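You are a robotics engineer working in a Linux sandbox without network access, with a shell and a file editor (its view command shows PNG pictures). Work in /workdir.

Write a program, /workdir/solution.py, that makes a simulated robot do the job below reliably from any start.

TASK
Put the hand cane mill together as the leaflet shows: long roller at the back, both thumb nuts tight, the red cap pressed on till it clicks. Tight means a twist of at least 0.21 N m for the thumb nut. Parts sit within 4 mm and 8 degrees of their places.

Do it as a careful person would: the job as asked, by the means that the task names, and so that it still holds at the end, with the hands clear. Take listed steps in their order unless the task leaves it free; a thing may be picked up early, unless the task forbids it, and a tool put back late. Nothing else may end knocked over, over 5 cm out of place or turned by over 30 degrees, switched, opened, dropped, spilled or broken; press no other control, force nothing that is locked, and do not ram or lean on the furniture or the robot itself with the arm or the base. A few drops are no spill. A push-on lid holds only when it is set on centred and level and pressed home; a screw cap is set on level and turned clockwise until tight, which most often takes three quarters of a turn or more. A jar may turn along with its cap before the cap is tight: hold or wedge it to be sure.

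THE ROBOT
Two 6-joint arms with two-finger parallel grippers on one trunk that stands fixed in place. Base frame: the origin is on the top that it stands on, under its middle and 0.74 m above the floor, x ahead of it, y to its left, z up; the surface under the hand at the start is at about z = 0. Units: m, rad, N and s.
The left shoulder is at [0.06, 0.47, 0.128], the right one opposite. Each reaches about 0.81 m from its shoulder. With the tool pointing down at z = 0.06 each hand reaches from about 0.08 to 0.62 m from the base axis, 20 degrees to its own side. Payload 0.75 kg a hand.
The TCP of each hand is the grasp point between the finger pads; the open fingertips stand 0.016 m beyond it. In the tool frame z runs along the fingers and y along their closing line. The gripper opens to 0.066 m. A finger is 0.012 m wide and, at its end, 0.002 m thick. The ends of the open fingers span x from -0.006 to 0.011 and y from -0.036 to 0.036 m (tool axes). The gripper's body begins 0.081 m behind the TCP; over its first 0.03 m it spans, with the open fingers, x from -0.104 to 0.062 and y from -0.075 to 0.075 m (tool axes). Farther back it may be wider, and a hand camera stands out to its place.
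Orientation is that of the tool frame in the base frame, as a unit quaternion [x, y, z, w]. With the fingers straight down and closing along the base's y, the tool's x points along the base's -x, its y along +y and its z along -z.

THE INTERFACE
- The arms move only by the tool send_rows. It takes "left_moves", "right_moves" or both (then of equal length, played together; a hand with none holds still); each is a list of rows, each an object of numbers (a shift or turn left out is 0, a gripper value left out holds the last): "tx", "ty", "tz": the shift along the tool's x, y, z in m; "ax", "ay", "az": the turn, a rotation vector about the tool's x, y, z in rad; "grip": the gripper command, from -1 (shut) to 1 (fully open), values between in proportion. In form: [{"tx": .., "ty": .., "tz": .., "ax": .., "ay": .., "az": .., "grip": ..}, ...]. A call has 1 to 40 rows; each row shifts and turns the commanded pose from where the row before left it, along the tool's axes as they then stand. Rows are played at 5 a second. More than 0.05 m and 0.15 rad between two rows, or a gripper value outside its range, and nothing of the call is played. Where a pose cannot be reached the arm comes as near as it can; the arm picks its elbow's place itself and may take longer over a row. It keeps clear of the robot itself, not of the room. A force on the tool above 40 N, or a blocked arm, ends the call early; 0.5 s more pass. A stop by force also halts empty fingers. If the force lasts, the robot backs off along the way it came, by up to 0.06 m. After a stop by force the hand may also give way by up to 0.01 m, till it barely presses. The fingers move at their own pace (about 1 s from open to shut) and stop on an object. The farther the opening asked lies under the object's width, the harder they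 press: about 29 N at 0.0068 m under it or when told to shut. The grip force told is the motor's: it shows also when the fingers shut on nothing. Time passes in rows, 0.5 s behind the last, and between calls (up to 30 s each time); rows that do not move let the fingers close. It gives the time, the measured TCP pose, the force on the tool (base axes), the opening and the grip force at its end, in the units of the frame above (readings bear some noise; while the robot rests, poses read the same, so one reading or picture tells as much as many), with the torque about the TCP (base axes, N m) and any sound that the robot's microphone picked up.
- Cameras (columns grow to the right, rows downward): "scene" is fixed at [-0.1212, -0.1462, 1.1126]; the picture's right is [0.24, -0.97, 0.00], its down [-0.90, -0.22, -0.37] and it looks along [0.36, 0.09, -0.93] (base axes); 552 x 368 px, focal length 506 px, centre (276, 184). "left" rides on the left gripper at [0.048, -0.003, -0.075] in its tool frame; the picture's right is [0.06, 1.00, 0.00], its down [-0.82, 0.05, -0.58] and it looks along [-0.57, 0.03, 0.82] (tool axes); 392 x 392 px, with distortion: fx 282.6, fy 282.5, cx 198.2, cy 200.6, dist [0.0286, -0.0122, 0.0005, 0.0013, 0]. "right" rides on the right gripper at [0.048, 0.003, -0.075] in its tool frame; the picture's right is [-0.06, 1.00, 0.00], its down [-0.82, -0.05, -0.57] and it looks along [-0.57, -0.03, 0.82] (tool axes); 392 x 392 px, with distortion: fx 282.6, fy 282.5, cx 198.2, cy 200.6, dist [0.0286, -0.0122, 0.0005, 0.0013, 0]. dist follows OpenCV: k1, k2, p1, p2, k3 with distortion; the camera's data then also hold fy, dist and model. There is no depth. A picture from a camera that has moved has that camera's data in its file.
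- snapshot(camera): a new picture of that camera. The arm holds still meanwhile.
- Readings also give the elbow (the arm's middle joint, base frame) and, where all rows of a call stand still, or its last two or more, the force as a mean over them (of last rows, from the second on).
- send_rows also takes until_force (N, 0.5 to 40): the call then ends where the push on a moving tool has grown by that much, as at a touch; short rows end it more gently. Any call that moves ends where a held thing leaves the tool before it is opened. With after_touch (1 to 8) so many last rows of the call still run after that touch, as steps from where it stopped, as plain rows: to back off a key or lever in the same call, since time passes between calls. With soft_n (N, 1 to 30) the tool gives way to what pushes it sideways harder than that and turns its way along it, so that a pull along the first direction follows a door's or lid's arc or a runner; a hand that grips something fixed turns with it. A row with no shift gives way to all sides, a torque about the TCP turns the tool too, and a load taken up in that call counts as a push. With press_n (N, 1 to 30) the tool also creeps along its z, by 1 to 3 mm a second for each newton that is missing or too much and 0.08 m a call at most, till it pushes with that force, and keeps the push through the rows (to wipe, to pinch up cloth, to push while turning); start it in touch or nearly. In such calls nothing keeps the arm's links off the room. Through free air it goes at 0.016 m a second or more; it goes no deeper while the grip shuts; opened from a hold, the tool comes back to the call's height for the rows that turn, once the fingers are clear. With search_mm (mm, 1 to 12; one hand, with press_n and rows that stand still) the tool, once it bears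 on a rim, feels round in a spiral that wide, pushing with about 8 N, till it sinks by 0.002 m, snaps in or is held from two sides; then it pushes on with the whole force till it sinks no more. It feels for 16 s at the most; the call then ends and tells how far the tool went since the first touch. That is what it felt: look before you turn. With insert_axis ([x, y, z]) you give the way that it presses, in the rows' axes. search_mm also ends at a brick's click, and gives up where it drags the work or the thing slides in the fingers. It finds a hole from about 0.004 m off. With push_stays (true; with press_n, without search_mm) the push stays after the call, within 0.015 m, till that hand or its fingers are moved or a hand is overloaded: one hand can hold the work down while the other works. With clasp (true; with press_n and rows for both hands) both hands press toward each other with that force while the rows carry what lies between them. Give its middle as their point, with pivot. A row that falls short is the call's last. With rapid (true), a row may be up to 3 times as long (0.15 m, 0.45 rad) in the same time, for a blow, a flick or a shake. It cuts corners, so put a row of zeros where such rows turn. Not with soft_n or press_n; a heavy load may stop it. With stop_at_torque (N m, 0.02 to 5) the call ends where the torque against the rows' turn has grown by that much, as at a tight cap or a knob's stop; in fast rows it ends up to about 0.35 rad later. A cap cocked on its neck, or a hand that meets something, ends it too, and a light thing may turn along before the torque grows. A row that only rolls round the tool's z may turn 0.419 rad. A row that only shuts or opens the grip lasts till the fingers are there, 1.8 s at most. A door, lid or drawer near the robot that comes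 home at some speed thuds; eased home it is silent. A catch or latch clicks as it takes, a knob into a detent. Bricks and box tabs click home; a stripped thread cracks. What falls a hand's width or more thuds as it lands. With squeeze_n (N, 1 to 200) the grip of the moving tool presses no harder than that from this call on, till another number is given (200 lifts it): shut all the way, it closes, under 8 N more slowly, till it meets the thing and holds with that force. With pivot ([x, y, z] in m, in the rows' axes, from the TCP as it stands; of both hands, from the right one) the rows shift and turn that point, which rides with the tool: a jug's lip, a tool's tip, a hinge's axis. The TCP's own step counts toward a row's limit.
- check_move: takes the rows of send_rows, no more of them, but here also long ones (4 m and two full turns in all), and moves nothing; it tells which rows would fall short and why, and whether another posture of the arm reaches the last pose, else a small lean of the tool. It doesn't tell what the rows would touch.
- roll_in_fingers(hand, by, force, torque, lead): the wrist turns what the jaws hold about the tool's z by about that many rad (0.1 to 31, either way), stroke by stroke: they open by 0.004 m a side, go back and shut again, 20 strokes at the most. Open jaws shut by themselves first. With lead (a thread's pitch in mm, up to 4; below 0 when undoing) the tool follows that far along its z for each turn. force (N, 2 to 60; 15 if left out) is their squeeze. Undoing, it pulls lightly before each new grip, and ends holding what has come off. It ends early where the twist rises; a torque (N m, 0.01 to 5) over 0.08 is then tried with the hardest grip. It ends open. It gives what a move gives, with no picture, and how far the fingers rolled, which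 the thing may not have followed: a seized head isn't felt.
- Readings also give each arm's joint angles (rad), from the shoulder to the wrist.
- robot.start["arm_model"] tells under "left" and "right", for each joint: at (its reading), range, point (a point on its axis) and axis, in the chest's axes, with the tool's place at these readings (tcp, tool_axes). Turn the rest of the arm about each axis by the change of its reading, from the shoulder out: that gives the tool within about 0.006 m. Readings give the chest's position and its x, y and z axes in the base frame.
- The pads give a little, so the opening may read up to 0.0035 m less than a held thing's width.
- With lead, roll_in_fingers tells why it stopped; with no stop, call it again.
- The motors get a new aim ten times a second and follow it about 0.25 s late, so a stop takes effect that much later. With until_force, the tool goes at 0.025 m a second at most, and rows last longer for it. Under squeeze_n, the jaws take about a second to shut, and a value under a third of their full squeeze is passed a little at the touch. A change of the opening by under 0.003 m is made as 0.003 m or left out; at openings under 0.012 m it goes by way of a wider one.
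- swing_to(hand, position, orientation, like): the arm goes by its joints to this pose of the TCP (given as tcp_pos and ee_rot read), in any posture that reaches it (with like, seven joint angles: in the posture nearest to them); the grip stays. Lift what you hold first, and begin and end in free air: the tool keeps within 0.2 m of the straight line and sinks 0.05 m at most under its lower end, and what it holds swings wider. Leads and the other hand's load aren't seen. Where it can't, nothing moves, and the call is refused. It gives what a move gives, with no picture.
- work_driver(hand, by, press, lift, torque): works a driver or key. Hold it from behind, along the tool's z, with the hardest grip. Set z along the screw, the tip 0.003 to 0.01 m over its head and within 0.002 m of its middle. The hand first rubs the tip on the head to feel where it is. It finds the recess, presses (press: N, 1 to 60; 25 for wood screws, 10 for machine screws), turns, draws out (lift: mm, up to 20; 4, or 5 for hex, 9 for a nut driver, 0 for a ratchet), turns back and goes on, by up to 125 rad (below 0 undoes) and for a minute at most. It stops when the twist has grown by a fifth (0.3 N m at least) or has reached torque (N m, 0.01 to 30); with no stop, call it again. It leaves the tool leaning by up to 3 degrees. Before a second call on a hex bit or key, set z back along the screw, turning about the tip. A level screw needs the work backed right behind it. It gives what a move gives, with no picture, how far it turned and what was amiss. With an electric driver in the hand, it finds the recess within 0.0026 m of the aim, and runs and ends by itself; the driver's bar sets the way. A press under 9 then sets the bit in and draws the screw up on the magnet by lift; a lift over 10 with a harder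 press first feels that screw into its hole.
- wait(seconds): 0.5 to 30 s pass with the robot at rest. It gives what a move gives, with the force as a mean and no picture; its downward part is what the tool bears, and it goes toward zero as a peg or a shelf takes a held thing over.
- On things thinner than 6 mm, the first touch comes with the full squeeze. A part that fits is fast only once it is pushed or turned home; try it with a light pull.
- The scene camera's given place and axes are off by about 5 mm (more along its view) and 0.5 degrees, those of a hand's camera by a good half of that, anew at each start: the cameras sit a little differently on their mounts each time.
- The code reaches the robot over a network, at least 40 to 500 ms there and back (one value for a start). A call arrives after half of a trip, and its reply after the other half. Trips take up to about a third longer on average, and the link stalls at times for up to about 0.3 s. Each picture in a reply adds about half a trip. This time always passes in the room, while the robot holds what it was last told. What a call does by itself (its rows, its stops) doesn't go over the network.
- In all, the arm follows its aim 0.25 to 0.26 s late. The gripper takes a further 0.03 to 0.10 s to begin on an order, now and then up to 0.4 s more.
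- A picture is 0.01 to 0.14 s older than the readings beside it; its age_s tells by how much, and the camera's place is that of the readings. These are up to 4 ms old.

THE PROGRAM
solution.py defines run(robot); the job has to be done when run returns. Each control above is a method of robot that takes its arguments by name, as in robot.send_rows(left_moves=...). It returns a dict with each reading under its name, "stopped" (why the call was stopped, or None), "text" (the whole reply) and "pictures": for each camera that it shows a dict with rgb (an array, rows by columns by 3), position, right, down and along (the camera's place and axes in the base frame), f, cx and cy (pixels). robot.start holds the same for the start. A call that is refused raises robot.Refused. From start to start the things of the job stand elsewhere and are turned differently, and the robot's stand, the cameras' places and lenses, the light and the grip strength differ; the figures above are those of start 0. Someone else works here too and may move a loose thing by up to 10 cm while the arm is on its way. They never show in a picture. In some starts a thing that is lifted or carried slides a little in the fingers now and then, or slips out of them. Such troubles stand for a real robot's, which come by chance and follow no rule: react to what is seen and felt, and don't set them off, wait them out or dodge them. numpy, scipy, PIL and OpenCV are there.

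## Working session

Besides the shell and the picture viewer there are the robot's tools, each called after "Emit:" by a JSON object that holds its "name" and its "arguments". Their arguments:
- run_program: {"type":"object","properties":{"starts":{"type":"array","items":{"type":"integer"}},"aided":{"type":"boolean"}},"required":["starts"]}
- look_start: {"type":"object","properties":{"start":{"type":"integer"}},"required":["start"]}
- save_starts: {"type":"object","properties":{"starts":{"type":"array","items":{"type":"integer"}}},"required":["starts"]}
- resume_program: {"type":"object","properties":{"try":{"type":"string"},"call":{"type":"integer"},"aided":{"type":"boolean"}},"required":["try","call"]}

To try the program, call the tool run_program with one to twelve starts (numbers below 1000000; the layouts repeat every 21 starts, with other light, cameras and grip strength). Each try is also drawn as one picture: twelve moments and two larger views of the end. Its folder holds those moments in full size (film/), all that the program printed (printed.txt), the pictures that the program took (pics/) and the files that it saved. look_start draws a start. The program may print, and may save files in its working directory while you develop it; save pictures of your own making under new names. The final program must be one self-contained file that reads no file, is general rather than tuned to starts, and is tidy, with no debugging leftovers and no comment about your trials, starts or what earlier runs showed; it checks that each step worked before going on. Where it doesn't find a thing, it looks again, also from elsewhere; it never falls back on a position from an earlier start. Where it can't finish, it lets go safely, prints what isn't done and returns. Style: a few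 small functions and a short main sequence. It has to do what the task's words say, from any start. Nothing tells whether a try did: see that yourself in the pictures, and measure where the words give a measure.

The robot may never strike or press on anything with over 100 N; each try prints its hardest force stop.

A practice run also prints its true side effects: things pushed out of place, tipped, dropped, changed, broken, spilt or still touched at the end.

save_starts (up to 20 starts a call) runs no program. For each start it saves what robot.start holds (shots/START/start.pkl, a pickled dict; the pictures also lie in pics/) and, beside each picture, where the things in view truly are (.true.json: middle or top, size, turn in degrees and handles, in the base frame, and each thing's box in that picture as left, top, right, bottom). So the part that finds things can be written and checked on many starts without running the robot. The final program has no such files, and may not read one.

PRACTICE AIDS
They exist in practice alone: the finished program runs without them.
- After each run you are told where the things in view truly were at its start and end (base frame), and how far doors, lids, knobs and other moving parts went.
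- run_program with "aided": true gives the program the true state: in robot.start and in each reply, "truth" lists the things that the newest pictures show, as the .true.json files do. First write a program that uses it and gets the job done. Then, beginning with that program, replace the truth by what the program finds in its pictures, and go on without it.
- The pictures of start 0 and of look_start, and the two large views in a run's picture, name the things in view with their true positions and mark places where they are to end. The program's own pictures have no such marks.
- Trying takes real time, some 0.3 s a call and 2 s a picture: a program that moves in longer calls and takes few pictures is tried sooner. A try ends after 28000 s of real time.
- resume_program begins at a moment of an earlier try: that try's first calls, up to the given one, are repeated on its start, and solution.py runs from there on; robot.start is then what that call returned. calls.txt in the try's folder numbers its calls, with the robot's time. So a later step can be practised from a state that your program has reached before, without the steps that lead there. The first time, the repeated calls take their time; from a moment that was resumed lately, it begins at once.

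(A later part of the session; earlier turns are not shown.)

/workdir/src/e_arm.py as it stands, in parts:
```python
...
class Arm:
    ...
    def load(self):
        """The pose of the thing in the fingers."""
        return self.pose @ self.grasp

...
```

```bash
cd /workdir; cat src/g_finding.py src/h_explore.py
```

```text
# ---------------------------------------------------------------- finding things in pictures

TABLE = (-40, -740), (700, 740)
Candidate = namedtuple('Candidate', 'score thing')


def resting_poses(name, lying):
    """The ways in which a thing may stand or lie with its core over the origin."""
    shape, kind = SHAPES[name], KINDS[name]
    poses = [spin(turn * DEG, (0, 0, kind.height)) for turn in kind.turns]
    if lying:
        down = frame((0, 0, norm(shape.points[:, :2], axis=1).max()), (0, np.pi / 2, 0))
        poses = [spin(turn * DEG) @ down for turn in range(0, 180 if name == 'spacer' else 360, 15)]
    return [frame(-apply(pose, shape.core) * [1, 1, 0]) @ pose for pose in poses]


def levelled(shape, pose, rest):
    """A pose with the place and the turn of the first one, and the height and the lean of the second."""
    was, now = apply(rest, shape.core), apply(pose, shape.core)
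    return spin(yaw_of(pose @ inv(rest)), (*now[:2], was[2])) @ frame(-was) @ rest


def racked(pose, screens):
    """The pose, raised to the floor of the rack's holes if it stands in the rack."""
    inside = any(shape is SHAPES['rack'] and shape.distance((inv(place) @ pose)[None, :3, 3])[0] < 1 for shape, place in screens)
    return above(pose, RACK_FLOOR * (inside and tilt_of(pose) < 1))


def likely_spots(views, tint, height, spacing, screens, area):
    """Places in an area that known things don't take up and that show the given tint, if there is one."""
    spots = np.mgrid[area[0][0]:area[1][0]:spacing, area[0][1]:area[1][1]:spacing, height:height + 1].reshape(3, -1).T
    if tint != ANY:
        votes = np.zeros(len(spots))
        for view in views:
            seen = view.frames(spots)
            x, y = view.pixels(spots[seen]).round().astype(int).T
            votes[seen] += np.where(view.tints[tint][y, x], 1, -0.5 * view.free[y, x])
        spots = spots[votes > 0]
    for shape, pose in screens:
        local = apply(inv(pose), spots)
        near = np.flatnonzero(length(local - shape.middle) < shape.radius + 12)
        spots = np.delete(spots, near[shape.distance(local[near]) < 12], 0)
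    return spots * [1, 1, 0]


def best_views(views, points, screens):
    """Those views that show most of the points from near by."""
    merits = [view.sees(points, screens).mean() / norm(view.camera[:3, 3] - points[0]) for view in views]
    return [views[i] for i in np.argsort(merits)[::-1][:5] if merits[i] > 0.4 * max(merits)]


def best_spot(views, shape, rest, spots, blur):
    """The score and the pose of the spot at which a shape that rests in a given way meets the most edges."""
    middle, scores, count = spots.mean(0), np.zeros(len(spots)), 10
    for view in views:
        points, _, normals, cues = view.outline(shape, frame(middle) @ rest, 5 * blur)
        scores += view.support(view.pixels(points + (spots - middle)[:, None]), normals, cues, blur).sum(1)
        count += len(points)
    return scores.max() / np.sqrt(count), frame(spots[scores.argmax()]) @ rest


def rough_poses(views, name, rests, spacing, screens, area):
    """The most promising poses of a thing in an area, three at one place at the most."""
    shape, core, scored, kept = SHAPES[name], apply(rests[0], SHAPES[name].core), [], []
    spots = likely_spots(views, KINDS[name].tint, core[2], spacing, screens, area)
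    patches = np.unique(spots // (22 * spacing), axis=0, return_inverse=True)[1].ravel()
    for here in (spots[patches == patch] for patch in set(patches)):
        near = best_views(views, here[::len(here) // 8 + 1] + core, ())
        scored += [best_spot(near, LOOKS[name], rest, here, min(2.8, 0.4 * spacing)) for rest in rests if near]
    for _, pose in sorted(scored, key=lambda entry: -entry[0]):
        rivals = [other for other in kept if norm(apply(other, shape.core) - apply(pose, shape.core)) < 25]
        if len(kept) < 16 and len(rivals) < 3 and all(abs(gap(pose, other)) @ [1, 1, 1, 20, 20, 20] > 9 for other in rivals):
            kept.append(pose)
    return kept


def evidence(views, shape, pose, screens):
    """How far beyond chance the shape's outline meets edges in the views."""
    support = [view.support(*view.edges(shape, pose, screens, 6)[2:], 1.2) for view in views]
    return sum(map(np.sum, support)) / np.sqrt(10 + sum(map(len, support)))


def candidates(views, name, lying, screens, area):
    """The places at which a thing, standing or lying, fits the views best."""
    shape = SHAPES[name]
    spacing = max(5 if lying else 3, round(shape.radius / 21))
    for rest in rough_poses(views, name, resting_poses(name, lying), spacing, screens, area):
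        rest, spot = racked(rest, screens), apply(rest, shape.core) * [1, 1, 0]
        near = best_views(views, apply(rest, shape.core) + circle(20, 0, sides=6), screens)
        if lying:
            spots = spot + np.mgrid[-8:9:2, -8:9:2, :1].reshape(3, -1).T
            rest = max((best_spot(near, shape, spin((end + turn) * DEG) @ frame(-spot) @ rest, spots, 1.2)
                        for end in (0, 180) for turn in (-8, -4, 0, 4, 8)), key=lambda entry: entry[0])[1]
        pose = fit(near, shape, rest, (2 * spacing, 2 * spacing, spacing / 3, .008, .008, .15), frame(apply(rest, shape.core)),
                   spans=(3, 2) if lying else (min(8, spacing + 2), 4, 3, 2), screens=screens).pose
        yield Candidate(evidence(near, shape, pose, screens), Thing(name, levelled(shape, pose, rest)))


def assign(wanted, found):
    """The best candidate for each of the wanted names, no two at one place."""
    places = [[] for _ in wanted]
    for candidate in sorted(found, key=lambda candidate: -candidate.score):
        place = next((place for place in places if place and norm((place[0].thing.middle - candidate.thing.middle)[:2]) < 30), None)
        places.append([candidate]) if place is None else place.append(candidate)
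    table = [[next((candidate for candidate in place if candidate.thing.name == name), Candidate(0, None)) for place in places]
             for name in wanted]
    scores = np.array([[candidate.score for candidate in row] for row in table])
    for row, column in zip(*linear_sum_assignment(scores, maximize=True)):
        log('FOUND', wanted[row], round(scores[row, column], 1), np.sort(scores[row])[::-1][:4], np.sort(scores[:, column])[::-1][:4])
    return [table[row][column] for row, column in zip(*linear_sum_assignment(scores, maximize=True))]


def locate(bench, views, names, area=TABLE):
    """Adds the missing things of the given names to the bench, where they explain the views best."""
    wanted = [name for name in names for _ in range(bench.missing(name))]
    if not wanted:
        return
    screens = [(thing.shape, thing.pose) for thing in bench.things if thing.name in KINDS] + FIXTURES
    found = [candidate for name in set(wanted) for candidate in candidates(views, name, False, screens, area)]
    weak = {name for name, candidate in zip(wanted, assign(wanted, found)) if candidate.score < 4.7}
    for family in MAY_LIE:
        for name in family & set(wanted) if family & weak else ():
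            found += candidates([view.without(screens) for view in views], name, True, screens, area)
    bench.things += [candidate.thing for candidate in assign(wanted, found) if candidate.score > 2.7]


# ---------------------------------------------------------------- calibration

FOOT_POINTS = np.array([(x, y, FLOOR) for x in (-130, 0, 130) for y in (-58, 58)] + [(*stud, 120) for stud in STUDS])
READING_ERRORS = np.array([.04] * 6 + [2] * 3 + [.004] * 2)


def calibrate_camera(arm):
    """Finds where the camera sits on the hand, from the fingertips in its picture."""
    view = arm.look()
    view.screens = []
    tips = Shape(*fingers(arm.width, FINGER[:2]))
    found = fit([view], tips, arm.pose, [3, 3, 4, .004, .004, .004], view.camera, spans=(30, 15, 6, 3, 2, 2))
    arm.mount = inv(found.pose) @ view.camera


def sightings(bench, views, things, span):
    """Where points of the things show: numbers of view and thing, the point on the thing, and its direction in the view."""
    for (v, view), (t, thing) in itertools.product(enumerate(views), enumerate(things)):
        whole = thing is bench.foot
        points = FOOT_POINTS if whole else thing.shape.core[None]
        points = points[view.frames(apply(thing.pose, points))]
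        if len(points):
            screens = [(other.shape, other.pose) for other in things if other is not thing]
            found = fit([view], thing.shape, thing.pose, (15, 15, 15, .05, .05, .08) if whole else (15, 15, .1, .001, .001, .1),
                        start=slide(view, thing.shape, thing.pose, span, screens), screens=screens,
                        spans=(12, 8, 5, 3, 2, 2) if whole else (3, 2, 2))
            if found.quality > 0.5 and found.count > (150 if whole else 20):
                yield from ((v, t, point, unit(apply(inv(view.camera) @ found.pose, point))) for point in points)


def calibrate(bench, views, span):
    """Corrects both arms' readings and the places of the things so that all views agree."""
    things = [thing for thing in bench.things if thing.name in ('foot', *HOLDS)]
    seen = list(sightings(bench, views, things, span))
    if len(seen) < 12:
        raise Trouble('the foot does not show well enough')
    which_view, which_thing, points, rays = map(np.array, zip(*seen))

    def unpack(values):
        errors = dict(zip(bench.arms, values[:22].reshape(2, -1) * READING_ERRORS))
        poses = [spin(turn / 20, thing.middle + [20 * x, 20 * y, 0]) @ frame(-thing.middle) @ thing.pose
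                 for thing, (x, y, turn) in zip(things, values[22:].reshape(-1, 3))]
        return errors, np.array([view.arm.camera(view.angles, errors[view.arm]) for view in views]), np.array(poses)

    def misfit(values):
        _, cameras, poses = unpack(values)
        relative = inv(cameras)[which_view] @ poses[which_thing]
        expected = unit(np.einsum('nij,nj->ni', relative[:, :3, :3], points) + relative[:, :3, 3])
        return np.r_[(expected - rays)[:, :2].ravel() / 0.0015, values]

    errors, cameras, poses = unpack(least_squares(misfit, np.zeros(22 + 3 * len(things)), loss='soft_l1', ftol=1e-3).x)
    for arm in bench.arms:
        arm.correct(errors[arm])
    for view, camera in zip(views, cameras):
        view.camera = camera
    for thing, pose in zip(things, poses):
        thing.pose = pose
    log('CAL', len(seen), [(arm.zero / DEG, arm.shift) for arm in bench.arms])


# ---------------------------------------------------------------- looking over the table

SURVEY = np.array([(220, 640, 0), (380, 620, 0), (300, 540, 0), (460, 460, 0), (400, 380, 0), (440, 280, 0), (300, 300, 0),
                   (360, 160, 0), (300, 0, 0), (140, 220, 0), (100, 140, 0)])
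OFFSETS = (0, 0, 0), (70, 40, 0), (-60, -50, 0)
SQUARE_END = Shape(Solid(np.r_[square(9.9, 93), square(9.9, 104)]))
LONG_END = Shape(Solid(np.r_[square(9.9, 106), square(9.9, 128)]), rod((3.4, 128.5), (3.4, 137), (1.8, 139.3)))


@contextmanager
def keeping_high(bench):
    """Keeps the hands above anything that may stand on the table."""
    for arm in bench.arms:
        bench.lift(arm, 165)
    slab = Thing('unexplored', frame())
    bench.things.append(slab)
    try:
        yield
    finally:
        bench.things.remove(slab)


def overview(bench):
    for arm in bench.arms:
        bench.park(arm)
    picture = bench.robot.snapshot(camera='scene')['pictures']['scene']
    return View(picture, camera_pose(picture), [body for arm in bench.arms for body in arm.bodies(arm.joints)])


def look_at(bench, arm, targets):
    return tour(bench, arm, [goal for target in targets for goal in itertools.islice(viewpoints(bench, arm, target, (330, 380)), 1)])


def survey(bench, arm, offset):
    return look_at(bench, arm, (SURVEY + offset) * [1, np.sign(arm.shoulder[1]), 1])


def look_round(bench, arm, target, distances, count):
    return tour(bench, arm, varied(arm, viewpoints(bench, arm, target, distances), count))


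def complete(bench, views, offsets):
    """Goes over the table again, from other places each time, till nothing is missing."""
    for offset in offsets:
        if any(map(bench.missing, KINDS)):
            views += [view for arm in bench.arms for view in survey(bench, arm, offset)]
            locate(bench, views, KINDS)


def tell_rollers(bench):
    """Looks closely at the rollers to tell which is the long one, and which way round those that lie are."""
    rollers, lengths = [thing for thing in bench.loose() if thing.name in ROLLERS], []
    for roller in rollers:
        ends = [np.eye(4), frame((0, 0, 2 * roller.shape.core[2]), (np.pi, 0, 0))][:1 + roller.lying]
        screens, scores = bench.standing(roller), np.zeros((len(ends), 2))
        for view in look_round(bench, bench.nearest(roller.middle), roller.middle + 20 * roller.pose[:3, 2], (190, 240, 290), 3):
            for row, end in zip(scores, ends):
                pose = refit(view, SHAPES['short roller'], roller.pose @ end, 8, (3, 3, 1, .01, .01, .03), screens).pose
                row += [max(evidence([view], shape, turned, screens) for turned in turns(pose, 22.5, 90))
                        for shape in (SQUARE_END, LONG_END)]
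        best = (scores[:, 0] + scores[:, 1].clip(0)).argmax()
        log('ROLLER', roller.name, roller.middle, scores.ravel())
        roller.pose = roller.pose @ ends[best]
        lengths.append(scores[best, 1])
    for k, roller in enumerate(rollers):
        roller.name = ROLLERS[k == np.argmax(lengths)]


def explore(bench):
    """Calibrates the arms and their cameras, and finds everything on the table."""
    for arm in bench.arms:
        calibrate_camera(arm)
        arm.rezero()
    with keeping_high(bench):
        for _ in range(3):
            locate(bench, [overview(bench)], ('leaflet', 'foot'))
            if not bench.missing('leaflet') + bench.missing('foot'):
                break
        else:
            raise Trouble('the foot or the leaflet does not show')
        bench.things += [Thing('wall', thing.pose @ frame((225, 0, 0))) for thing in bench.things if thing.name == 'leaflet']
        views = [view for arm in bench.arms for view in
                 look_round(bench, arm, bench.foot.middle, (260, 310, 360, 420), 6) + survey(bench, arm, OFFSETS[0])]
        calibrate(bench, views, 40)
        locate(bench, views, [name for name, kind in KINDS.items() if kind.tint != ANY])
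        calibrate(bench, views, 14)
        locate(bench, views, KINDS)
        complete(bench, views, OFFSETS[1:])
    tell_rollers(bench)


def look_again(bench, thing):
    """Finds a thing that isn't where it was: first near that place, then anywhere."""
    spot = thing.middle * [1, 1, 0]
    bench.things.remove(thing)
    with keeping_high(bench):
        views = look_at(bench, bench.nearest(spot), [spot, *spot + circle(75, 0, sides=4)])
        locate(bench, views, [thing.name], (spot - 150, spot + 150))
        complete(bench, views, OFFSETS[:2])
```

```bash
cd /workdir; cat src/i_plan.py src/j_hands.py; cat dev/exp_nut.py dev/proto2.py
```

```text
# ---------------------------------------------------------------- choosing an arm and a grip

# grip: the tool's pose on the thing as it rests; grasp: the thing's pose in the tool once it is lifted.
Plan = namedtuple('Plan', 'cost arm grip grasp seat', defaults=(None,) * 4)
LEANS = np.radians([0, 12, 24, 36, 45, -12, -24, -36])
HINGE = PAD - [0, 0, 3]


def tipped(thing, angle):
    """The pose of a thing that lies, when its top end has been raised till it leans by the angle."""
    pose = spin(np.arctan2(thing.pose[1, 2], thing.pose[0, 2]), thing.pose[:3, 3]) @ frame(turn=(0, angle, 0))
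    return above(pose, -apply(pose, thing.shape.points)[:, 2].min())


def hinged(thing, grasp, angle):
    """The tool's pose on a roller that swings up from the table between the fingers, to end in the given grasp."""
    tool, point = tipped(thing, 0) @ inv(grasp), apply(inv(grasp), HINGE)
    return frame(apply(tipped(thing, angle), point) - apply(tool, HINGE)) @ tool


def grips(thing):
    """The ways to take a thing, each as the tool poses that it passes in doing so, and the grasp that results."""
    hold, coaxial = HOLDS[thing.name], thing.name == 'nut'
    if thing.lying and thing.name not in ROLLERS:
        level = tipped(thing, np.pi / 2)
        for lean, heading, end in itertools.product(np.radians([20, 35, 45, 55, -20, -35, -45]), (0, np.pi), (-16, 16)):
            tool = spin(yaw_of(tipped(thing, 0)), thing.middle + end * level[:3, 2]) @ tool_axes(heading, lean) @ frame(-HINGE)
            yield [tool, above(tool, 50)], inv(tool) @ thing.pose
        return
    for lean, heading in itertools.product(LEANS[:1] if coaxial else LEANS, hold.headings[:2] if thing.lying else hold.headings):
        height = hold.tips + 3.1 * np.cos(lean) + 5 * np.sin(abs(lean))
        grasp = inv(frame((0, 0, height)) @ tool_axes(heading * DEG, lean) @ frame(-PAD * [not coaxial, 1, 1]))
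        tools = [hinged(thing, grasp, angle * DEG) for angle in (90, 60, 0)] if thing.lying else [thing.pose @ inv(grasp)]
        yield [*tools, above(tools[-1], 50)], grasp


def effort(arm, poses, width, obstacles):
    """How awkward it is to work at the first of some tool poses and pass the others; infinite if that can't be done."""
    if not all(arm.reaches(pose, 0.08) for pose in poses):
        return np.inf
    angles = [arm.solve(pose) for pose in poses]
    room = min(clearance(arm.bodies(joints, width)[:3], obstacles) for joints in angles)
    if room < 1.5:
        return np.inf
    return ((np.pi - tilt_of(poses[0])) / (15 * DEG) + 8 * max(0, 1.0 - min(joints[2] for joints in angles))
            + 0.4 * abs(angles[0][5]) + 30 / (room + 3) + 0.4 * max(0, 18 - arm.base_room(poses[0])))


def opening(thing, margin):
    return min(OPEN, HOLDS[thing.name].width + margin)


def plan_move(bench, thing, seats, rise, *omit):
    """The least awkward way to take a thing and bring it to one of the seats."""
    best, obstacles = Plan(np.inf), bench.standing(thing, *omit) + FIXTURES
    for arm in bench.arms:
        known = {}
        for tools, grasp in grips(thing):
            taking = effort(arm, tools, opening(thing, 14), obstacles)
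            for seat in seats(thing) if taking < best.cost else ():
                pose = seat @ inv(grasp)
                key = tuple(np.round(pose[:3] * [20, 20, 20, .3]).ravel())
                if key not in known:
                    known[key] = effort(arm, [pose, above(pose, rise)], opening(thing, 8), obstacles)
                plan = Plan(taking + 1.5 * known[key], arm, inv(thing.pose) @ tools[0], grasp, seat)
                best = min(best, plan, key=lambda plan: plan.cost)
    return best


def upright(thing, at):
    """Poses at which a thing stands at a point, at any turn; a spacer that lies may stand on either end."""
    poses = turns(spin(yaw_of(tipped(thing, 0) if thing.lying else thing.pose), at), 15)
    if thing.lying and thing.name == 'spacer':
        poses += [pose @ frame((0, 0, thing.shape.height), (np.pi, 0, 0)) for pose in poses]
    return poses


def free_spots(bench, thing):
    """Free places on the table, well apart, those that both arms reach best first."""
    spots, chosen = np.mgrid[60:480:20, -400:401:20, :1].reshape(3, -1).T, []
    room = np.min([shape.distance(apply(inv(pose), spots + [0, 0, z])) for z in (5, 20)
                   for shape, pose in bench.standing(thing) + FIXTURES], 0) - norm(thing.shape.points[:, :2], axis=1).max()
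    reach = np.max([norm(spots[:, :2] - arm.shoulder[:2], axis=1) for arm in bench.arms], 0)
    order = np.argsort(np.maximum(reach, 500) - 1.5 * np.minimum(room, 60))
    for spot in spots[order[room[order] > 20]]:
        if all(norm(spot - other) > 50 for other in chosen):
            chosen.append(spot)
    return chosen


# ---------------------------------------------------------------- looking closely

def sight(bench, arm, thing, span, sigma):
    """Corrects a loose thing's pose from a new picture; False if it isn't there."""
    view, screens = arm.look(), bench.standing(thing)
    flats = HOLDS[thing.name].flats
    guesses = turns(thing.pose, 7.5 if flats == 30 else 15, 90) if flats in (30, 90) and not thing.known else [thing.pose]
    found = max((fit([view], thing.shape, guess, sigma, start=slide(view, thing.shape, guess, span, screens), screens=screens)
                 for guess in guesses), key=lambda found: found.quality)
    if found.quality > 0.25:
        thing.pose, thing.known = found.pose, True
    return found.quality > 0.25


SLIDES = np.array([nudge((x, 0, z, 0, swing * DEG, 0)) for x in range(-5, 6) for z in np.arange(-4.5, 17, 1.5)
                   for swing in np.arange(-6, 6.1, 1.5)])


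def check_load(bench, arm, view):
    """Corrects where the thing sits in the fingers, in which it may slide and swing."""
    thing, pad, screens = arm.held, arm.pose @ frame(PAD), bench.standing()
    if arm.width < HOLDS[thing.name].width - 6:
        raise Trouble('the %s left the fingers' % thing.name)

    def refine(guess):
        return fit([view], thing.shape, guess, (1.2, .3, 1.2, .01, .03, .03), pad, spans=(4, 3, 2, 2), screens=screens)

    def merit(other):
        change = gap(pad, other.pose @ inv(found.pose) @ pad)
        return other.quality - 0.003 * norm(change[:3]) - 0.005 * norm(change[3:]) / DEG

    found = refine(arm.pose @ arm.first_grasp)
    if found.quality < 0.6:
        hinges = [pad @ frame(turn=(0, swing * DEG, 0)) for swing in (0, -13, 13, -26, 26)]
        other = max((refine(guess) for hinge in hinges for guess in
                     search(view, thing.shape, hinge @ inv(pad) @ arm.load, hinge @ SLIDES @ inv(hinge), 3, screens)), key=merit)
        log('  alt', round(found.quality, 2), round(other.quality, 2), gap(pad, other.pose @ inv(found.pose) @ pad) / [1, 1, 1, DEG, DEG, DEG])
        if merit(other) > found.quality + 0.06:
            found, arm.first_grasp = other, inv(arm.pose) @ other.pose
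    arm.grasp = inv(arm.pose) @ found.pose
    log('LOAD', thing.name, round(found.quality, 2), gap(frame(PAD), arm.grasp @ inv(arm.planned) @ frame(PAD)) / [1, 1, 1, DEG, DEG, DEG], round(arm.width, 1))


def check_mill(bench, arm, view, span=10):
    screens = [(thing.shape, thing.pose) for thing in bench.things if not thing.fitted and thing not in (bench.foot, arm.held)]
    screens += [(arm.held.shape, arm.load)] if arm.held else []
    mill, pose = bench.mill(), bench.foot.pose
    found = fit([view], mill, pose, (2, 2, 1.5, .008, .008, .008), start=slide(view, mill, pose, span, screens), screens=screens)
    if found.quality > 0.3:
        bench.move_mill(found.pose)
    return found.quality > 0.3


def check_shaft(bench, arm, view, roller):
    """Corrects the turn and the lean of a roller that stands in its bush."""
    screens = bench.standing(roller) + ([(arm.held.shape, arm.load)] if arm.held else [])
    found = max((fit([view], roller.shape, roller.pose @ spin(turn), (.3, .3, .3, .008, .008, .15), screens=screens)
                 for turn in np.radians([0, -15, 15])), key=lambda found: found.quality)
    if found.count > 25 and found.quality > 0.3:
        roller.pose = found.pose


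# ---------------------------------------------------------------- taking and placing

def take(bench, thing, seats, rise, arms=None, upright=False):
    """Takes a thing with a grip that suits one of the seats, and returns the plan."""
    for _ in range(4):
        plan, before = plan_move(bench, thing, seats(), rise, arms or bench.arms, upright), thing.pose
        if not plan.arm:
            raise Trouble('no way to take the %s to its place' % thing.name)
        arm = plan.arm
        log('PLAN', thing.name, arm.side, round(plan.cost, 1), 'lean', round(180 - tilt_of(plan.grasp) / DEG))
        bench.park(bench.other(arm))
        arm.grip(min(OPEN, opening(thing) + 20))
        bench.travel(arm, above(thing.pose @ inv(plan.grasp), 50))
        if not sight(bench, arm, thing, 25, (6, 6, 1.5, .012, .012, .1)):
            raise Trouble('the %s is not where it was' % thing.name)
        change = gap(before, thing.pose)
        if norm(change[:3]) < 10 and abs(change[5]) < 5 * DEG:
            break
    arm.grip(opening(thing))
    for height, pace, sigma in ((thing.shape.height - HOLDS[thing.name].tips + 8, 10, 2), (0, 4, 1)):
        arm.move(above(thing.pose @ inv(plan.grasp), min(height, 40)), pace)
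        if not sight(bench, arm, thing, 8, (sigma, sigma, 1.2, .007, .007, .04)):
            arm.move(above(arm.pose, 50 - height))
            raise Trouble('the %s is not where it was' % thing.name)
    for _ in range(3):
        miss = gap(frame(PAD), inv(arm.pose) @ thing.pose @ inv(plan.grasp) @ frame(PAD))
        log('miss', miss / [1, 1, 1, DEG, DEG, DEG])
        if norm(miss[:3]) < 1.3:
            break
        arm.move(thing.pose @ inv(plan.grasp), 2)
    miss *= [1, 0, 1, 0, 1, HOLDS[thing.name].flats < 90]
    arm.grasp = arm.first_grasp = frame(PAD) @ nudge(miss) @ frame(-PAD) @ plan.grasp
    arm.planned = plan.grasp
    arm.held = thing
    arm.grip(0)
    arm.move(above(arm.pose, 40), 6)
    check_load(bench, arm, arm.look())
    return plan


def let_go(bench, arm):
    thing = arm.held
    thing.pose = arm.load
    arm.grip(min(OPEN, HOLDS[thing.name].width + 8))
    arm.held = None
    arm.move(above(arm.pose, thing.shape.height - HOLDS[thing.name].tips + 15), 5, free=False)


def bring(arm, seat, offset, pace, free=True):
    """Moves the load to an offset from its seat, given in the seat's axes, and tells where it got to."""
    arm.move(seat @ nudge(offset) @ inv(arm.grasp), pace, free)
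    return gap(seat, arm.load)


def watch(bench, arm, place):
    """Looks at the load and at the mill, and tells where the load is from its place."""
    view = arm.look()
    check_mill(bench, arm, view)
    check_load(bench, arm, view)
    log('SEEN', gap(bench.foot.pose @ place, arm.load) / [1, 1, 1, DEG, DEG, DEG])
    return gap(bench.foot.pose @ place, arm.load)


def hover(arm, seat, spot, free):
    for _ in range(3):
        at = bring(arm, seat, (*spot, 0, 0, 0), 3, free)
        log('  over', np.array(spot), at / [1, 1, 1, DEG, DEG, DEG])
        if norm(at[:2] - spot[:2]) < 0.8:
            break
    return at


def descend(arm, seat, at, ledges):
    """Lowers the load till it stands, in short steps where it may catch."""
    track, height, stride = at[:2], at[2], 24
    while height > -6:
        before, near = at[2], [ledge for ledge in (*ledges, 0) if ledge < height + 5]
        height = max([height - stride] + [min(ledge + 2, height - 3) for ledge in near])
        at = bring(arm, seat, (*track, height, 0, 0, 0), 3, free=False)
        log('  down', round(height, 1), at / [1, 1, 1, DEG, DEG, DEG], arm.reply[arm.side + '_contact_force'])
        if at[2] - height > (3 if before - at[2] < 0.8 else 7):
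            break
        stride = 3 if at[2] - height > 2 else 24
    return at


def insert(bench, arm, place, ledges, depth=4):
    """Works the load down to within depth of its place on the foot, pecking where it catches on a ledge."""
    bench.travel(arm, above(bench.foot.pose @ place, ledges[0] + 12) @ inv(arm.grasp))
    watch(bench, arm, place)
    height, lead = ledges[0] + 3, np.zeros(2)
    for peck in range(24):
        seat = bench.foot.pose @ place
        aside = 0.45 * np.sqrt(max(0, peck - 1)) * np.array([np.cos(2.4 * peck), np.sin(2.4 * peck)])
        start = hover(arm, seat, (*aside + lead, height), height > ledges[0])
        end = descend(arm, seat, start, ledges)
        at = watch(bench, arm, place)
        if at[2] < depth:
            log('  IN pecks', peck + 1)
            return at
        lead = np.clip(0.7 * lead + 0.3 * (start - end)[:2], -1.5, 1.5)
        height = at[2] + 3
        arm.move(above(arm.pose, 3), 3, free=False)
    raise Trouble('the %s does not go in' % arm.held.name)
import sys; sys.path.insert(0,'/workdir/dev')
from proto2 import *
def rows(a,R,**k):
    for r in R: a.aim=a.aim@nudge([0,0,r.get('tz',0)*1000,0,0,r.get('az',0)])
    a.read(a.robot.send_rows(**{a.side+'_moves':R},**k)); r=a.reply
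    log('  rows',len(R),r['stopped'],'q6',round(a.angles[5],3),'aim',round(a.solve(a.aim)[5],3),'F',r[a.side+'_contact_force'],'T',r[a.side+'_torque'],'w',round(a.width,1),r[a.side+'_grip_force'],'p',a.pose[:3,3],r['time_s'])
    if r['stopped']: a.rezero()
    return r['stopped']
def roll(by,step=0.41):
    n=int(abs(by)/step)+1; return [{'az':float(by/n)} for _ in range(n)]
G=lambda w:{'grip':float(2*w/66-1)}
def nut(b,stud):
    t=loose(b,'nut'); a,place,at=place_part(b,t,rounds(b,(*stud,107)),[14,7],11.5,upright=True); seat=b.foot.pose@place
    a.rezero(); total=0
    rows(a,[{'tz':0.003}]*1)
    while total<30:
        by=min(2.75-a.angles[5],30.01-total); q=a.angles[5]; st=rows(a,roll(by),stop_at_torque=0.15); total+=a.angles[5]-q
        a.look(); log('total',total,tr('nut')[0])
        rows(a,[G(41),{'tz':float(by/6283*1.25)},{}]+roll(-2.75-a.angles[5])+[{},G(28),{},{}])
        if st: break
    rows(a,[G(0)])
    step=0.4
    for k in range(40):
        if a.angles[5]>2.4: rows(a,[G(41),{},{}]+roll(-2.75-a.angles[5])+[{},G(0),{},{}])
        q=a.angles[5]; st=rows(a,roll(step,0.1),stop_at_torque=0.3); total+=a.angles[5]-q; tz=abs(a.reply['right_torque'][2])
        if tz>0.08 or st: step=0.05; a.look(); log('total',total,tr('nut')[0])
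        if tz>0.5: break
    done(b,a,place)
def run(robot):
    b=restore(robot,'/workdir/dev/s2_plate.pkl')
    b.things=[t for t in b.things if 'roller' not in t.name]
    try:
        nut(b,STUDS[1])
    finally: times()
from proto import *
import traceback
def tr(name,near=None):
    T=DBG['truth']; T=T['things'] if isinstance(T,dict) else T
    f=[x for x in T if x['name']=='mill foot']
    if not f: return None
    F=truth_pose(f[0])[1]
    return [(apply(inv(F),np.array(x['centre'])*1000).round(1).tolist(),x['yaw']-f[0]['yaw'],x['tilt']) for x in T if NAMES.get(x['name'],x['name'])==name]
def say(r): log('  REPLY',r['stopped'],{k:v for k,v in r.items() if k not in('text','pictures','truth','stopped') and not k.startswith(('chest','stops')) and 'elbow' not in k and 'joint' not in k and 'rot' not in k})
def get(b,t,seats,rise,**k):
    try: return take(b,t,seats,rise,**k)
    except Trouble as e:
        log('TROUBLE',e)
        if 'not where' not in str(e): raise
        b.robot.snapshot(camera='scene'); refresh(b,t); return take(b,t,seats,rise,**k)
def set_down(b,arm,seat):
    b.travel(arm,above(seat,14)@inv(arm.grasp)); at=descend(arm,seat,gap(seat,arm.load),[0]); t=arm.held
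    let_go(b,arm); t.pose=frame((0,0,-t.pose[2,3]))@t.pose; sight(b,arm,t,15,(3,3,1,.01,.01,.05))
def ferry(b,t,seats,rise,**k):
    if plan_move(b,t,seats(),rise,b.arms,k.get('upright',False)).cost<20: return
    home=t.pose
    for spot in free_spots(b,t)[:40:3]:
        t.pose=spin(yaw_of(home),spot); onward=plan_move(b,t,seats(),rise,b.arms,k.get('upright',False)); t.pose=home
        log('spot',spot,onward.cost)
        if onward.cost<15: break
    plan=get(b,t,lambda:turns(spin(yaw_of(t.pose),spot),15),40); set_down(b,plan.arm,plan.seat)
def place_part(b,t,places,ledges,depth=4,**k):
    log('=====',t.name,t.pose[:3,3]); seats=lambda:[b.foot.pose@p for p in places(t)]
    ferry(b,t,seats,ledges[0]+15,**k); plan=get(b,t,seats,ledges[0]+15,**k); place=inv(b.foot.pose)@plan.seat
    return plan.arm,place,insert(b,plan.arm,place,ledges,depth)
def rounds(b,at): return lambda t: turns(spin(yaw_of(inv(b.foot.pose)@t.pose),at),15)
def done(b,a,place):
    t=a.held; let_go(b,a); v=a.look(); t.pose=b.foot.pose@place; check_mill(b,a,v); t.fitted=True; t.pose=b.foot.pose@place
    f=fit([v],t.shape,t.pose,(1.5,1.5,2,.02,.02,.06),screens=b.standing(t))
    log('RESULT',t.name,round(f.quality,2),gap(t.pose,f.pose)/[1,1,1,DEG,DEG,DEG],tr(t.name)); print(t.name,tr(t.name),DBG['calls'])
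def loose(b,name): return min((t for t in b.things if t.name==name and not t.fitted),key=lambda t:norm(t.middle-b.foot.middle))
def builtin(a,name,**k):
    r=getattr(a.robot,name)(**k); a.read(r); say(r); return r
```

```bash
cd /workdir; cat dev/lib.py dev/l.sh dev/d.sh dev/mont.py; cat solution.py; ls runs; ls; df -h . | tail -1
```

```text
import glob,os,sys
for f in sorted(glob.glob('/workdir/src/[a-z]_*.py')):
    exec(compile(open(f).read(),f,'exec'),globals())
import json,pickle,time
from mont import mont
np.set_printoptions(precision=2,suppress=True,linewidth=200)
def cam_of(p):
    U,_,V=np.linalg.svd(np.array([p['right'],p['down'],p['along']]).T); T=frame(np.array(p['position'])*1000); T[:3,:3]=U@V; return T
def load_pic(path):
    d=json.load(open(path[:-4]+'.json')); d['rgb']=cv2.imread(path)[:,:,::-1].copy(); return d
def load(path):
    d=load_pic(path); return View(d,cam_of(d))
COLS=((0,255,255),(255,0,255),(255,255,0),(0,0,255),(0,255,0),(255,128,0))
def overlay(view,items,scale=2,screens=(),text='',normals=False):
    im=cv2.resize((view.image[:,:,::-1]*255).astype(np.uint8),None,fx=scale,fy=scale,interpolation=cv2.INTER_CUBIC)
    for k,(shape,pose) in enumerate(items):
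        _,_,px,n,c=view.edges(shape,pose,[s for s in screens if s[0] is not shape],4)
        for (u,v),m in zip(px,n):
            p=(int((u+.5)*scale),int((v+.5)*scale)); cv2.circle(im,p,1 if scale>=2 else 0,COLS[k%6],-1)
            if normals: cv2.line(im,p,(int(p[0]+6*m[0]),int(p[1]+6*m[1])),COLS[k%6])
    if im.shape[0]==im.shape[1]: im=im[::-1,::-1].copy()
    if text: cv2.putText(im,text,(4,14),0,0.5,(0,255,255),1)
    return im
def sheet(ims,cols=4,scale=1.0,out='/tmp/a.png'): mont(ims,out,cols,scale,flip=False)
NAMES={'mill foot':'foot','strainer cup':'cup','bearing plate':'plate','thumb nut':'nut','crank cap':'cap'}
def truth_pose(t):
    n=NAMES.get(t['name'],t['name'])
    if n not in SHAPES: return n,None
    c=np.array(t['centre'])*1000; sh=SHAPES[n]; R=spin(t['yaw']*DEG)
    mid={'foot':np.array([0,-8,60.5])}.get(n,sh.middle)
    if t['tilt']>45: R=R@frame(turn=(0,np.pi/2,0))
    T=frame(c-R[:3,:3]@mid)@R
    if t['tilt']<5 and abs(T[2,3])<1.5: T[2,3]=0
    return n,T
def truth_things(bench,truth):
    for t in (truth['things'] if isinstance(truth,dict) else truth):
        n,T=truth_pose(t)
        if T is not None and not any(o.name==n and norm(o.pose[:3,3]-T[:3,3])<15 for o in bench.things):
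            bench.things.append(Thing(n,T))
DBG={'n':0,'on':False,'calls':0}
def name_of(shape): return next((k for k,v in SHAPES.items() if v is shape),'?')
def dbg(view,items,text,screens=()):
    if not DBG['on']: return
    os.makedirs('dbg',exist_ok=True); DBG['n']+=1
    cv2.imwrite(f"dbg/{DBG['n']:04d}.jpg",overlay(view,items,2,screens,f"{DBG['n']} c{DBG['calls']} {text}"))
_fit=fit
def fit(views,shape,guess,sigma,*a,**k):
    r=_fit(views,shape,guess,sigma,*a,**k)
    if DBG['on']:
        dbg(views[-1],[(shape,r.pose)],f'{name_of(shape)} q{r.quality:.2f} n{r.count}',k.get('screens',()))
        log(f"   #{DBG['n']} fit {name_of(shape)} q{r.quality:.2f} n{r.count} d",r.pose[:3,3]-guess[:3,3],gap(guess,r.pose)[3:]/DEG)
    return r
def log(*a):
    with open('log.txt','a') as f: print(f"c{DBG['calls']}",*a,file=f)
TIMES={}; T0=time.time()
def times(): print('wall',round(time.time()-T0),'cpu',round(time.process_time()),{k:(n,round(t)) for k,(n,t) in TIMES.items()})
class Spy:
    def __init__(s,robot): s.r=robot; s.start=robot.start; s.Refused=robot.Refused; DBG['on']=True
    def __getattr__(s,name):
        def call(**k):
            t0=time.time(); r=getattr(s.r,name)(**k); DBG['calls']+=1; e=TIMES.setdefault(name,[0,0]); e[0]+=1; e[1]+=time.time()-t0
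            if r.get('truth'): DBG['truth']=r['truth']
            with open('calls.pkl','ab') as f: pickle.dump((name,k,{a:b for a,b in r.items() if a!='pictures'}),f)
            extra=[l for l in r['text'].split('\n') if not l.startswith(('stops so far','left_','right_','time_s','chest','left joints','right joints'))]
            if extra and name!='snapshot': log('   ROBOT',name,' / '.join(extra)[:600])
            return r
        return call
_follow=Arm.follow
def follow(self,path,pace=30,free=True):
    a0=self.angles.copy(); aim0=self.solve(self.aim); _follow(self,path,pace,free)
    with open('moves.pkl','ab') as f: pickle.dump(dict(side=self.side,a0=a0,aim0=aim0,goal=path[-1]-self.zero,a=self.angles.copy(),aim=self.solve(self.aim),way=self.way.copy(),free=free,pace=pace,held=self.held and self.held.name,call=DBG['calls']),f)
Arm.follow=follow

def pack(view): return dict(rgb=(view.image*255+.5).astype(np.uint8),f=view.focal[0],fy=view.focal[1],cx=view.centre[0]+.5,cy=view.centre[1]+.5,dist=view.dist),view.camera
_check_load=check_load
def check_load(bench,arm,view):
    with open('loads.pkl','ab') as f: pickle.dump(dict(view=pack(view),pose=arm.pose,width=arm.width,grasp=arm.grasp,first=arm.first_grasp,name=arm.held.name,things=[(t.name,t.pose,t.fitted) for t in bench.things if t is not arm.held],call=DBG['calls']),f)
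    on=DBG['on']; DBG['on']=False
    try: r=_check_load(bench,arm,view)
    finally: DBG['on']=on
    dbg(view,[(arm.held.shape,arm.load)],'load '+arm.held.name,bench.standing()); log(f"   #{DBG['n']} load"); return r
#!/bin/bash
# last run's log: l.sh [grep -v pattern] [from-call]
cd /workdir; r=$(ls -d runs/* | tail -1); date +%H:%M; tail -${3:-12} $r/printed.txt | grep -v '^  File "<\|robot_link\|runpy\|\^\^'; grep -v "${1:-#}" $r/log.txt | awk -v n=${2:-0} '{c=substr($1,2)+0} c>=n' | tr -s ' ' | cut -c1-${W:-170}
#!/bin/bash
# usage: d.sh run cols scale n1 n2 ...  (a-b ranges allowed)
cd /workdir; python3 - "$@" 2>/dev/null <<'PY'
import sys,glob,cv2; sys.path.insert(0,'dev')
from mont import mont
r=sorted(glob.glob(f'runs/{sys.argv[1]}*'))[-1]; ns=[]
for a in sys.argv[4:]:
    p=a.split('-'); ns+=range(int(p[0]),int(p[-1])+1)
ims=[cv2.imread(f'{r}/dbg/{n:04d}.jpg') for n in ns]
mont([i for i in ims if i is not None],cols=int(sys.argv[2]),scale=float(sys.argv[3]),flip=False)
PY
import cv2, numpy as np, sys, glob
def mont(files,out='/tmp/a.png',cols=4,scale=1.0,flip=True):
    ims=[]
    for f in files:
        im=cv2.imread(f) if isinstance(f,str) else f
        if flip and im.shape[0]==im.shape[1]: im=im[::-1,::-1].copy()
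        im=cv2.resize(im,None,fx=scale,fy=scale,interpolation=cv2.INTER_CUBIC)
        if isinstance(f,str): cv2.putText(im,f.split('/')[-1][:-4],(4,14),0,0.5,(0,255,255),1)
        ims.append(im)
    H=max(i.shape[0] for i in ims);W=max(i.shape[1] for i in ims)
    ims=[cv2.copyMakeBorder(i,0,H-i.shape[0],0,W-i.shape[1],0) for i in ims]
    while len(ims)%cols: ims.append(ims[0]*0)
    cv2.imwrite(out,np.vstack([np.hstack(ims[i:i+cols]) for i in range(0,len(ims),cols)]))
if __name__=='__main__':
    mont(sys.argv[3:],cols=int(sys.argv[1]),scale=float(sys.argv[2]))
import sys; sys.path.insert(0,'/workdir/dev')
from lib import *
import lib
REC=[]
_look=Arm.look
def look(self):
    v=_look(self); REC.append(dict(side=self.side,angles=self.angles.copy(),width=self.width,pic=pack(v)[0],truth=DBG.get('truth'),tag=DBG.get('tag'))); return v
Arm.look=look
def run(robot):
    robot=Spy(robot); DBG['on']=False; b=Bench(robot); b.things=[Thing('unexplored',frame())]
    for a in b.arms: calibrate_camera(a); a.rezero()
    v=overview(b); scene=dict(pic=pack(v),truth=DBG['truth'],angles=[a.angles for a in b.arms])
    locate(b,[v],['leaflet','foot'])
    try:
        for a in b.arms:
            DBG['tag']='cal'; n=len(tour(b,a,varied(a,viewpoints(b,a,b.foot.middle,(260,310,360,420)),6)))
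            DBG['tag']='survey'; g=survey_goals(b,a,np.zeros(2)); print(n,len(g),len(tour(b,a,g)),end=' | ')
    finally:
        pickle.dump(dict(rec=REC,scene=scene,arms=[(a.zero,a.mount) for a in b.arms],things=[(t.name,t.pose) for t in b.things],start={k:v for k,v in robot.start.items() if k!='pictures'}),open('survey.pkl','wb')); times()
020_start2
021_start2
022_start2
023_start2
024_start2
025_start2
026_start2
027_start0
027_start1
027_start10
027_start13
027_start17
027_start18
027_start19
027_start20
027_start3
027_start5
027_start7
027_start8
028_start0
028_start1
028_start10
028_start13
028_start17
028_start18
028_start19
028_start20
028_start3
028_start5
028_start7
028_start8
dev
pics
runs
shots
solution.py
src
start0
/dev/vda        252G  2.5G   79G   3% /
```

View /workdir/start0/pics/000_scene.png

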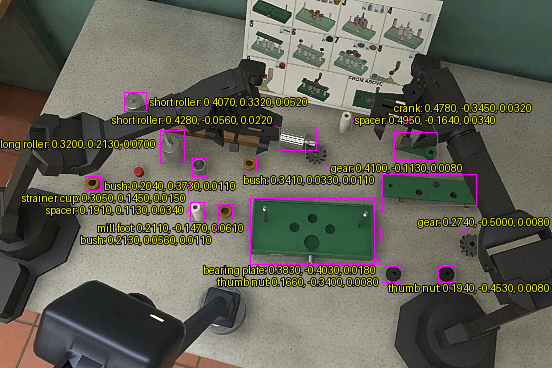

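```bash
cd /workdir; cat dev/proto.py; ls shots/0; python3 -c "
import json,glob
d=json.load(open(glob.glob('shots/0/pics/*scene.true.json')[0] if glob.glob('shots/0/pics/*scene.true.json') else glob.glob('shots/0/**/*scene*.true.json',recursive=True)[0]))
T=d['things'] if isinstance(d,dict) else d
for t in T: print({k:v for k,v in t.items() if k!='box'})
"; tail -30 runs/022_start2/printed.txt; ls runs/022_start2
```

```text
from lib import *
def setup(robot):
    robot=Spy(robot); b=Bench(robot); truth_things(b,robot.start['truth'])
    DBG['on']=False
    for a in b.arms: calibrate_camera(a); a.rezero()
    for a in b.arms: b.park(a)
    calibrate_joints(b); DBG['on']=True
    return b
def state(b,path):
    pickle.dump(([(a.zero,a.mount,None,a.aim,a.drift,a.way,a.grasp,b.things.index(a.held) if a.held else None) for a in b.arms],[(t.name,t.pose,t.fitted) for t in b.things]),open(path,'wb'))
    log('STATE',path)
def restore(robot,path):
    A,T=pickle.load(open(path,'rb')); st=robot.start
    st['pictures']={s:dict(position=[0,0,0],right=[1,0,0],down=[0,1,0],along=[0,0,1]) for s in('left','right')}
    robot=Spy(robot); robot.start=st; b=Bench(robot)
    for n,p,f in T: t=Thing(n,p); t.fitted=f; b.things.append(t)
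    b.foot=next(t for t in b.things if t.name=='foot')
    for a,v in zip(b.arms,A):
        a.zero,a.mount,a.told_mount,a.aim,a.drift,a.way,a.grasp,h=v; a.held=None if h is None else b.things[h]; a.first_grasp=a.planned=a.grasp
    return b
def near(b,name,p): return min((t for t in b.things if t.name==name),key=lambda t:norm(t.middle[:2]-p))

def truth_rel(b,t):
    T=DBG['truth']; T=T['things'] if isinstance(T,dict) else T
    f=[x for x in T if x['name']=='mill foot']
    c=[x for x in T if NAMES.get(x['name'],x['name'])==t.name or x['name']==t.name]
    if not f or not c: return None
    F=truth_pose(f[0])[1]; x=min(c,key=lambda x:norm(np.array(x['centre'])*1000-t.middle))
    return apply(inv(F),np.array(x['centre'])*1000)-[0,0,t.shape.middle[2]],'yaw',x['yaw']-f[0]['yaw'],'tilt',x['tilt']
def refresh(b,t):
    T=DBG['truth']; T=T['things'] if isinstance(T,dict) else T
    t.pose=min((p for n,p in map(truth_pose,T) if n==t.name),key=lambda p:norm(p[:3,3]-t.pose[:3,3])); log('moved',t.pose[:3,3])
def step(b,name,place,ledges,yawstep=15,push=8,base=None,t=None):
    base=base or b.foot
    t=t or min((t for t in b.things if t.name==name and not t.fitted),key=lambda t:norm(t.middle-b.foot.middle)); log('=====',name,t.pose[:3,3])
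    seats=lambda: turns(base.pose@place if yawstep>15 else base.pose@place@spin(yaw_of(inv(base.pose)@t.pose)),yawstep)
    try: plan=take(b,t,seats,ledges[0]+15)
    except Trouble as e:
        log('TROUBLE',e)
        if 'not where' not in str(e): raise
        b.robot.snapshot(camera='scene'); refresh(b,t); plan=take(b,t,seats,ledges[0]+15)
    a=plan.arm; place=inv(base.pose)@plan.seat if yawstep<=15 else min(turns(place,yawstep),key=lambda p:norm(gap(base.pose@p,plan.seat)[3:]))
    if yawstep<=15: place=frame(locals()['seats']()[0][:3,3]*0+ (inv(base.pose)@seats()[0])[:3,3])@spin(yaw_of(place))
    insert(b,a,base,place,ledges,push); return t,a,base.pose@place
def finish(b,t,a,seat):
    let_go(b,a); v=a.look(); t.pose=seat; check_mill(b,a,v); t.fitted=True
    log('RESULT',t.name,truth_rel(b,t)); print(t.name,truth_rel(b,t),DBG['calls'])
def extras2(b): b.things+=[Thing('rack',spin(92*DEG,(396,331,0))),Thing('leaflet',spin(-1.6*DEG,(532,99,0))),Thing('cap',frame((264,502,0))),Thing('nut',frame((96,-287,0)))]
pics
start.pkl
{'name': 'mill foot', 'centre': [0.211, -0.147, 0.061], 'size': [0.27, 0.138, 0.121], 'yaw': -79.0, 'tilt': 0, 'foot_top_z': [0.0, 0.121]}
{'name': 'bush', 'centre': [0.204, 0.373, 0.011], 'size': [0.032, 0.032, 0.022], 'yaw': -154.0, 'tilt': 0, 'foot_top_z': [0.0, 0.023]}
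{'name': 'long roller', 'centre': [0.32, 0.213, 0.07], 'size': [0.044, 0.044, 0.139], 'yaw': -108.0, 'tilt': 0, 'foot_top_z': [0.0, 0.14]}
{'name': 'bush', 'centre': [0.341, 0.033, 0.011], 'size': [0.032, 0.032, 0.022], 'yaw': -166.0, 'tilt': 0, 'foot_top_z': [0.0, 0.023]}
{'name': 'short roller', 'centre': [0.407, 0.332, 0.052], 'size': [0.044, 0.044, 0.104], 'yaw': -135.0, 'tilt': 0, 'foot_top_z': [0.0, 0.104]}
{'name': 'gear', 'centre': [0.41, -0.113, 0.008], 'size': [0.052, 0.052, 0.015], 'yaw': -144.0, 'tilt': 0, 'foot_top_z': [0.0, 0.015]}
{'name': 'bush', 'centre': [0.213, 0.056, 0.011], 'size': [0.032, 0.032, 0.022], 'yaw': -115.0, 'tilt': 0, 'foot_top_z': [0.0, 0.023]}
{'name': 'short roller', 'centre': [0.428, -0.056, 0.022], 'size': [0.044, 0.044, 0.104], 'yaw': 0.0, 'tilt': 90, 'foot_top_z': [-0.009, 0.052]}
{'name': 'gear', 'centre': [0.274, -0.5, 0.008], 'size': [0.052, 0.052, 0.015], 'yaw': 49.0, 'tilt': 0, 'foot_top_z': [0.0, 0.015]}
{'name': 'spacer', 'centre': [0.191, 0.113, 0.034], 'size': [0.022, 0.022, 0.069], 'yaw': 53.0, 'tilt': 0, 'foot_top_z': [0.0, 0.069]}
{'name': 'spacer', 'centre': [0.495, -0.164, 0.034], 'size': [0.022, 0.022, 0.069], 'yaw': -107.0, 'tilt': 0, 'foot_top_z': [0.0, 0.069]}
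{'name': 'strainer cup', 'centre': [0.305, 0.145, 0.015], 'size': [0.032, 0.032, 0.03], 'yaw': 32.0, 'tilt': 0, 'foot_top_z': [0.0, 0.03]}
{'name': 'bearing plate', 'centre': [0.383, -0.403, 0.018], 'size': [0.246, 0.054, 0.008], 'yaw': -81.0, 'tilt': 0, 'foot_top_z': [0.014, 0.022]}
{'name': 'crank', 'centre': [0.478, -0.345, 0.032], 'size': [0.101, 0.028, 0.063], 'yaw': 88.0, 'tilt': 0, 'foot_top_z': [0.0, 0.063]}
{'name': 'thumb nut', 'centre': [0.166, -0.34, 0.008], 'size': [0.032, 0.032, 0.016], 'yaw': 121.0, 'tilt': 0, 'foot_top_z': [0.0, 0.016]}
{'name': 'thumb nut', 'centre': [0.194, -0.453, 0.008], 'size': [0.032, 0.032, 0.016], 'yaw': 106.0, 'tilt': 0, 'foot_top_z': [0.0, 0.016]}
short roller (array([-38.6 ,  -0.68,  21.  ]), 'yaw', 136.0, 'tilt', 0) 30
short roller (array([39.48,  0.78, 21.  ]), 'yaw', 106.0, 'tilt', 0) 63
long roller (array([-2.09, 21.93, 21.35]), 'yaw', 178.0, 'tilt', 0) 142
spacer (array([-104.56,   10.75,   29.5 ]), 'yaw', 137.0, 'tilt', 0) 179
spacer (array([104.9 ,  11.36,  29.5 ]), 'yaw', 88.0, 'tilt', 0) 231
plate (array([-1.33, 10.95, 99.  ]), 'yaw', 1.0, 'tilt', 0) 276
wall 1597 cpu 31 {'send_rows': (235, 1100), 'snapshot': (41, 28)}
calls.pkl
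calls.txt
dbg
film
film.png
log.txt
moves.pkl
pics
printed.txt
solution.py
```

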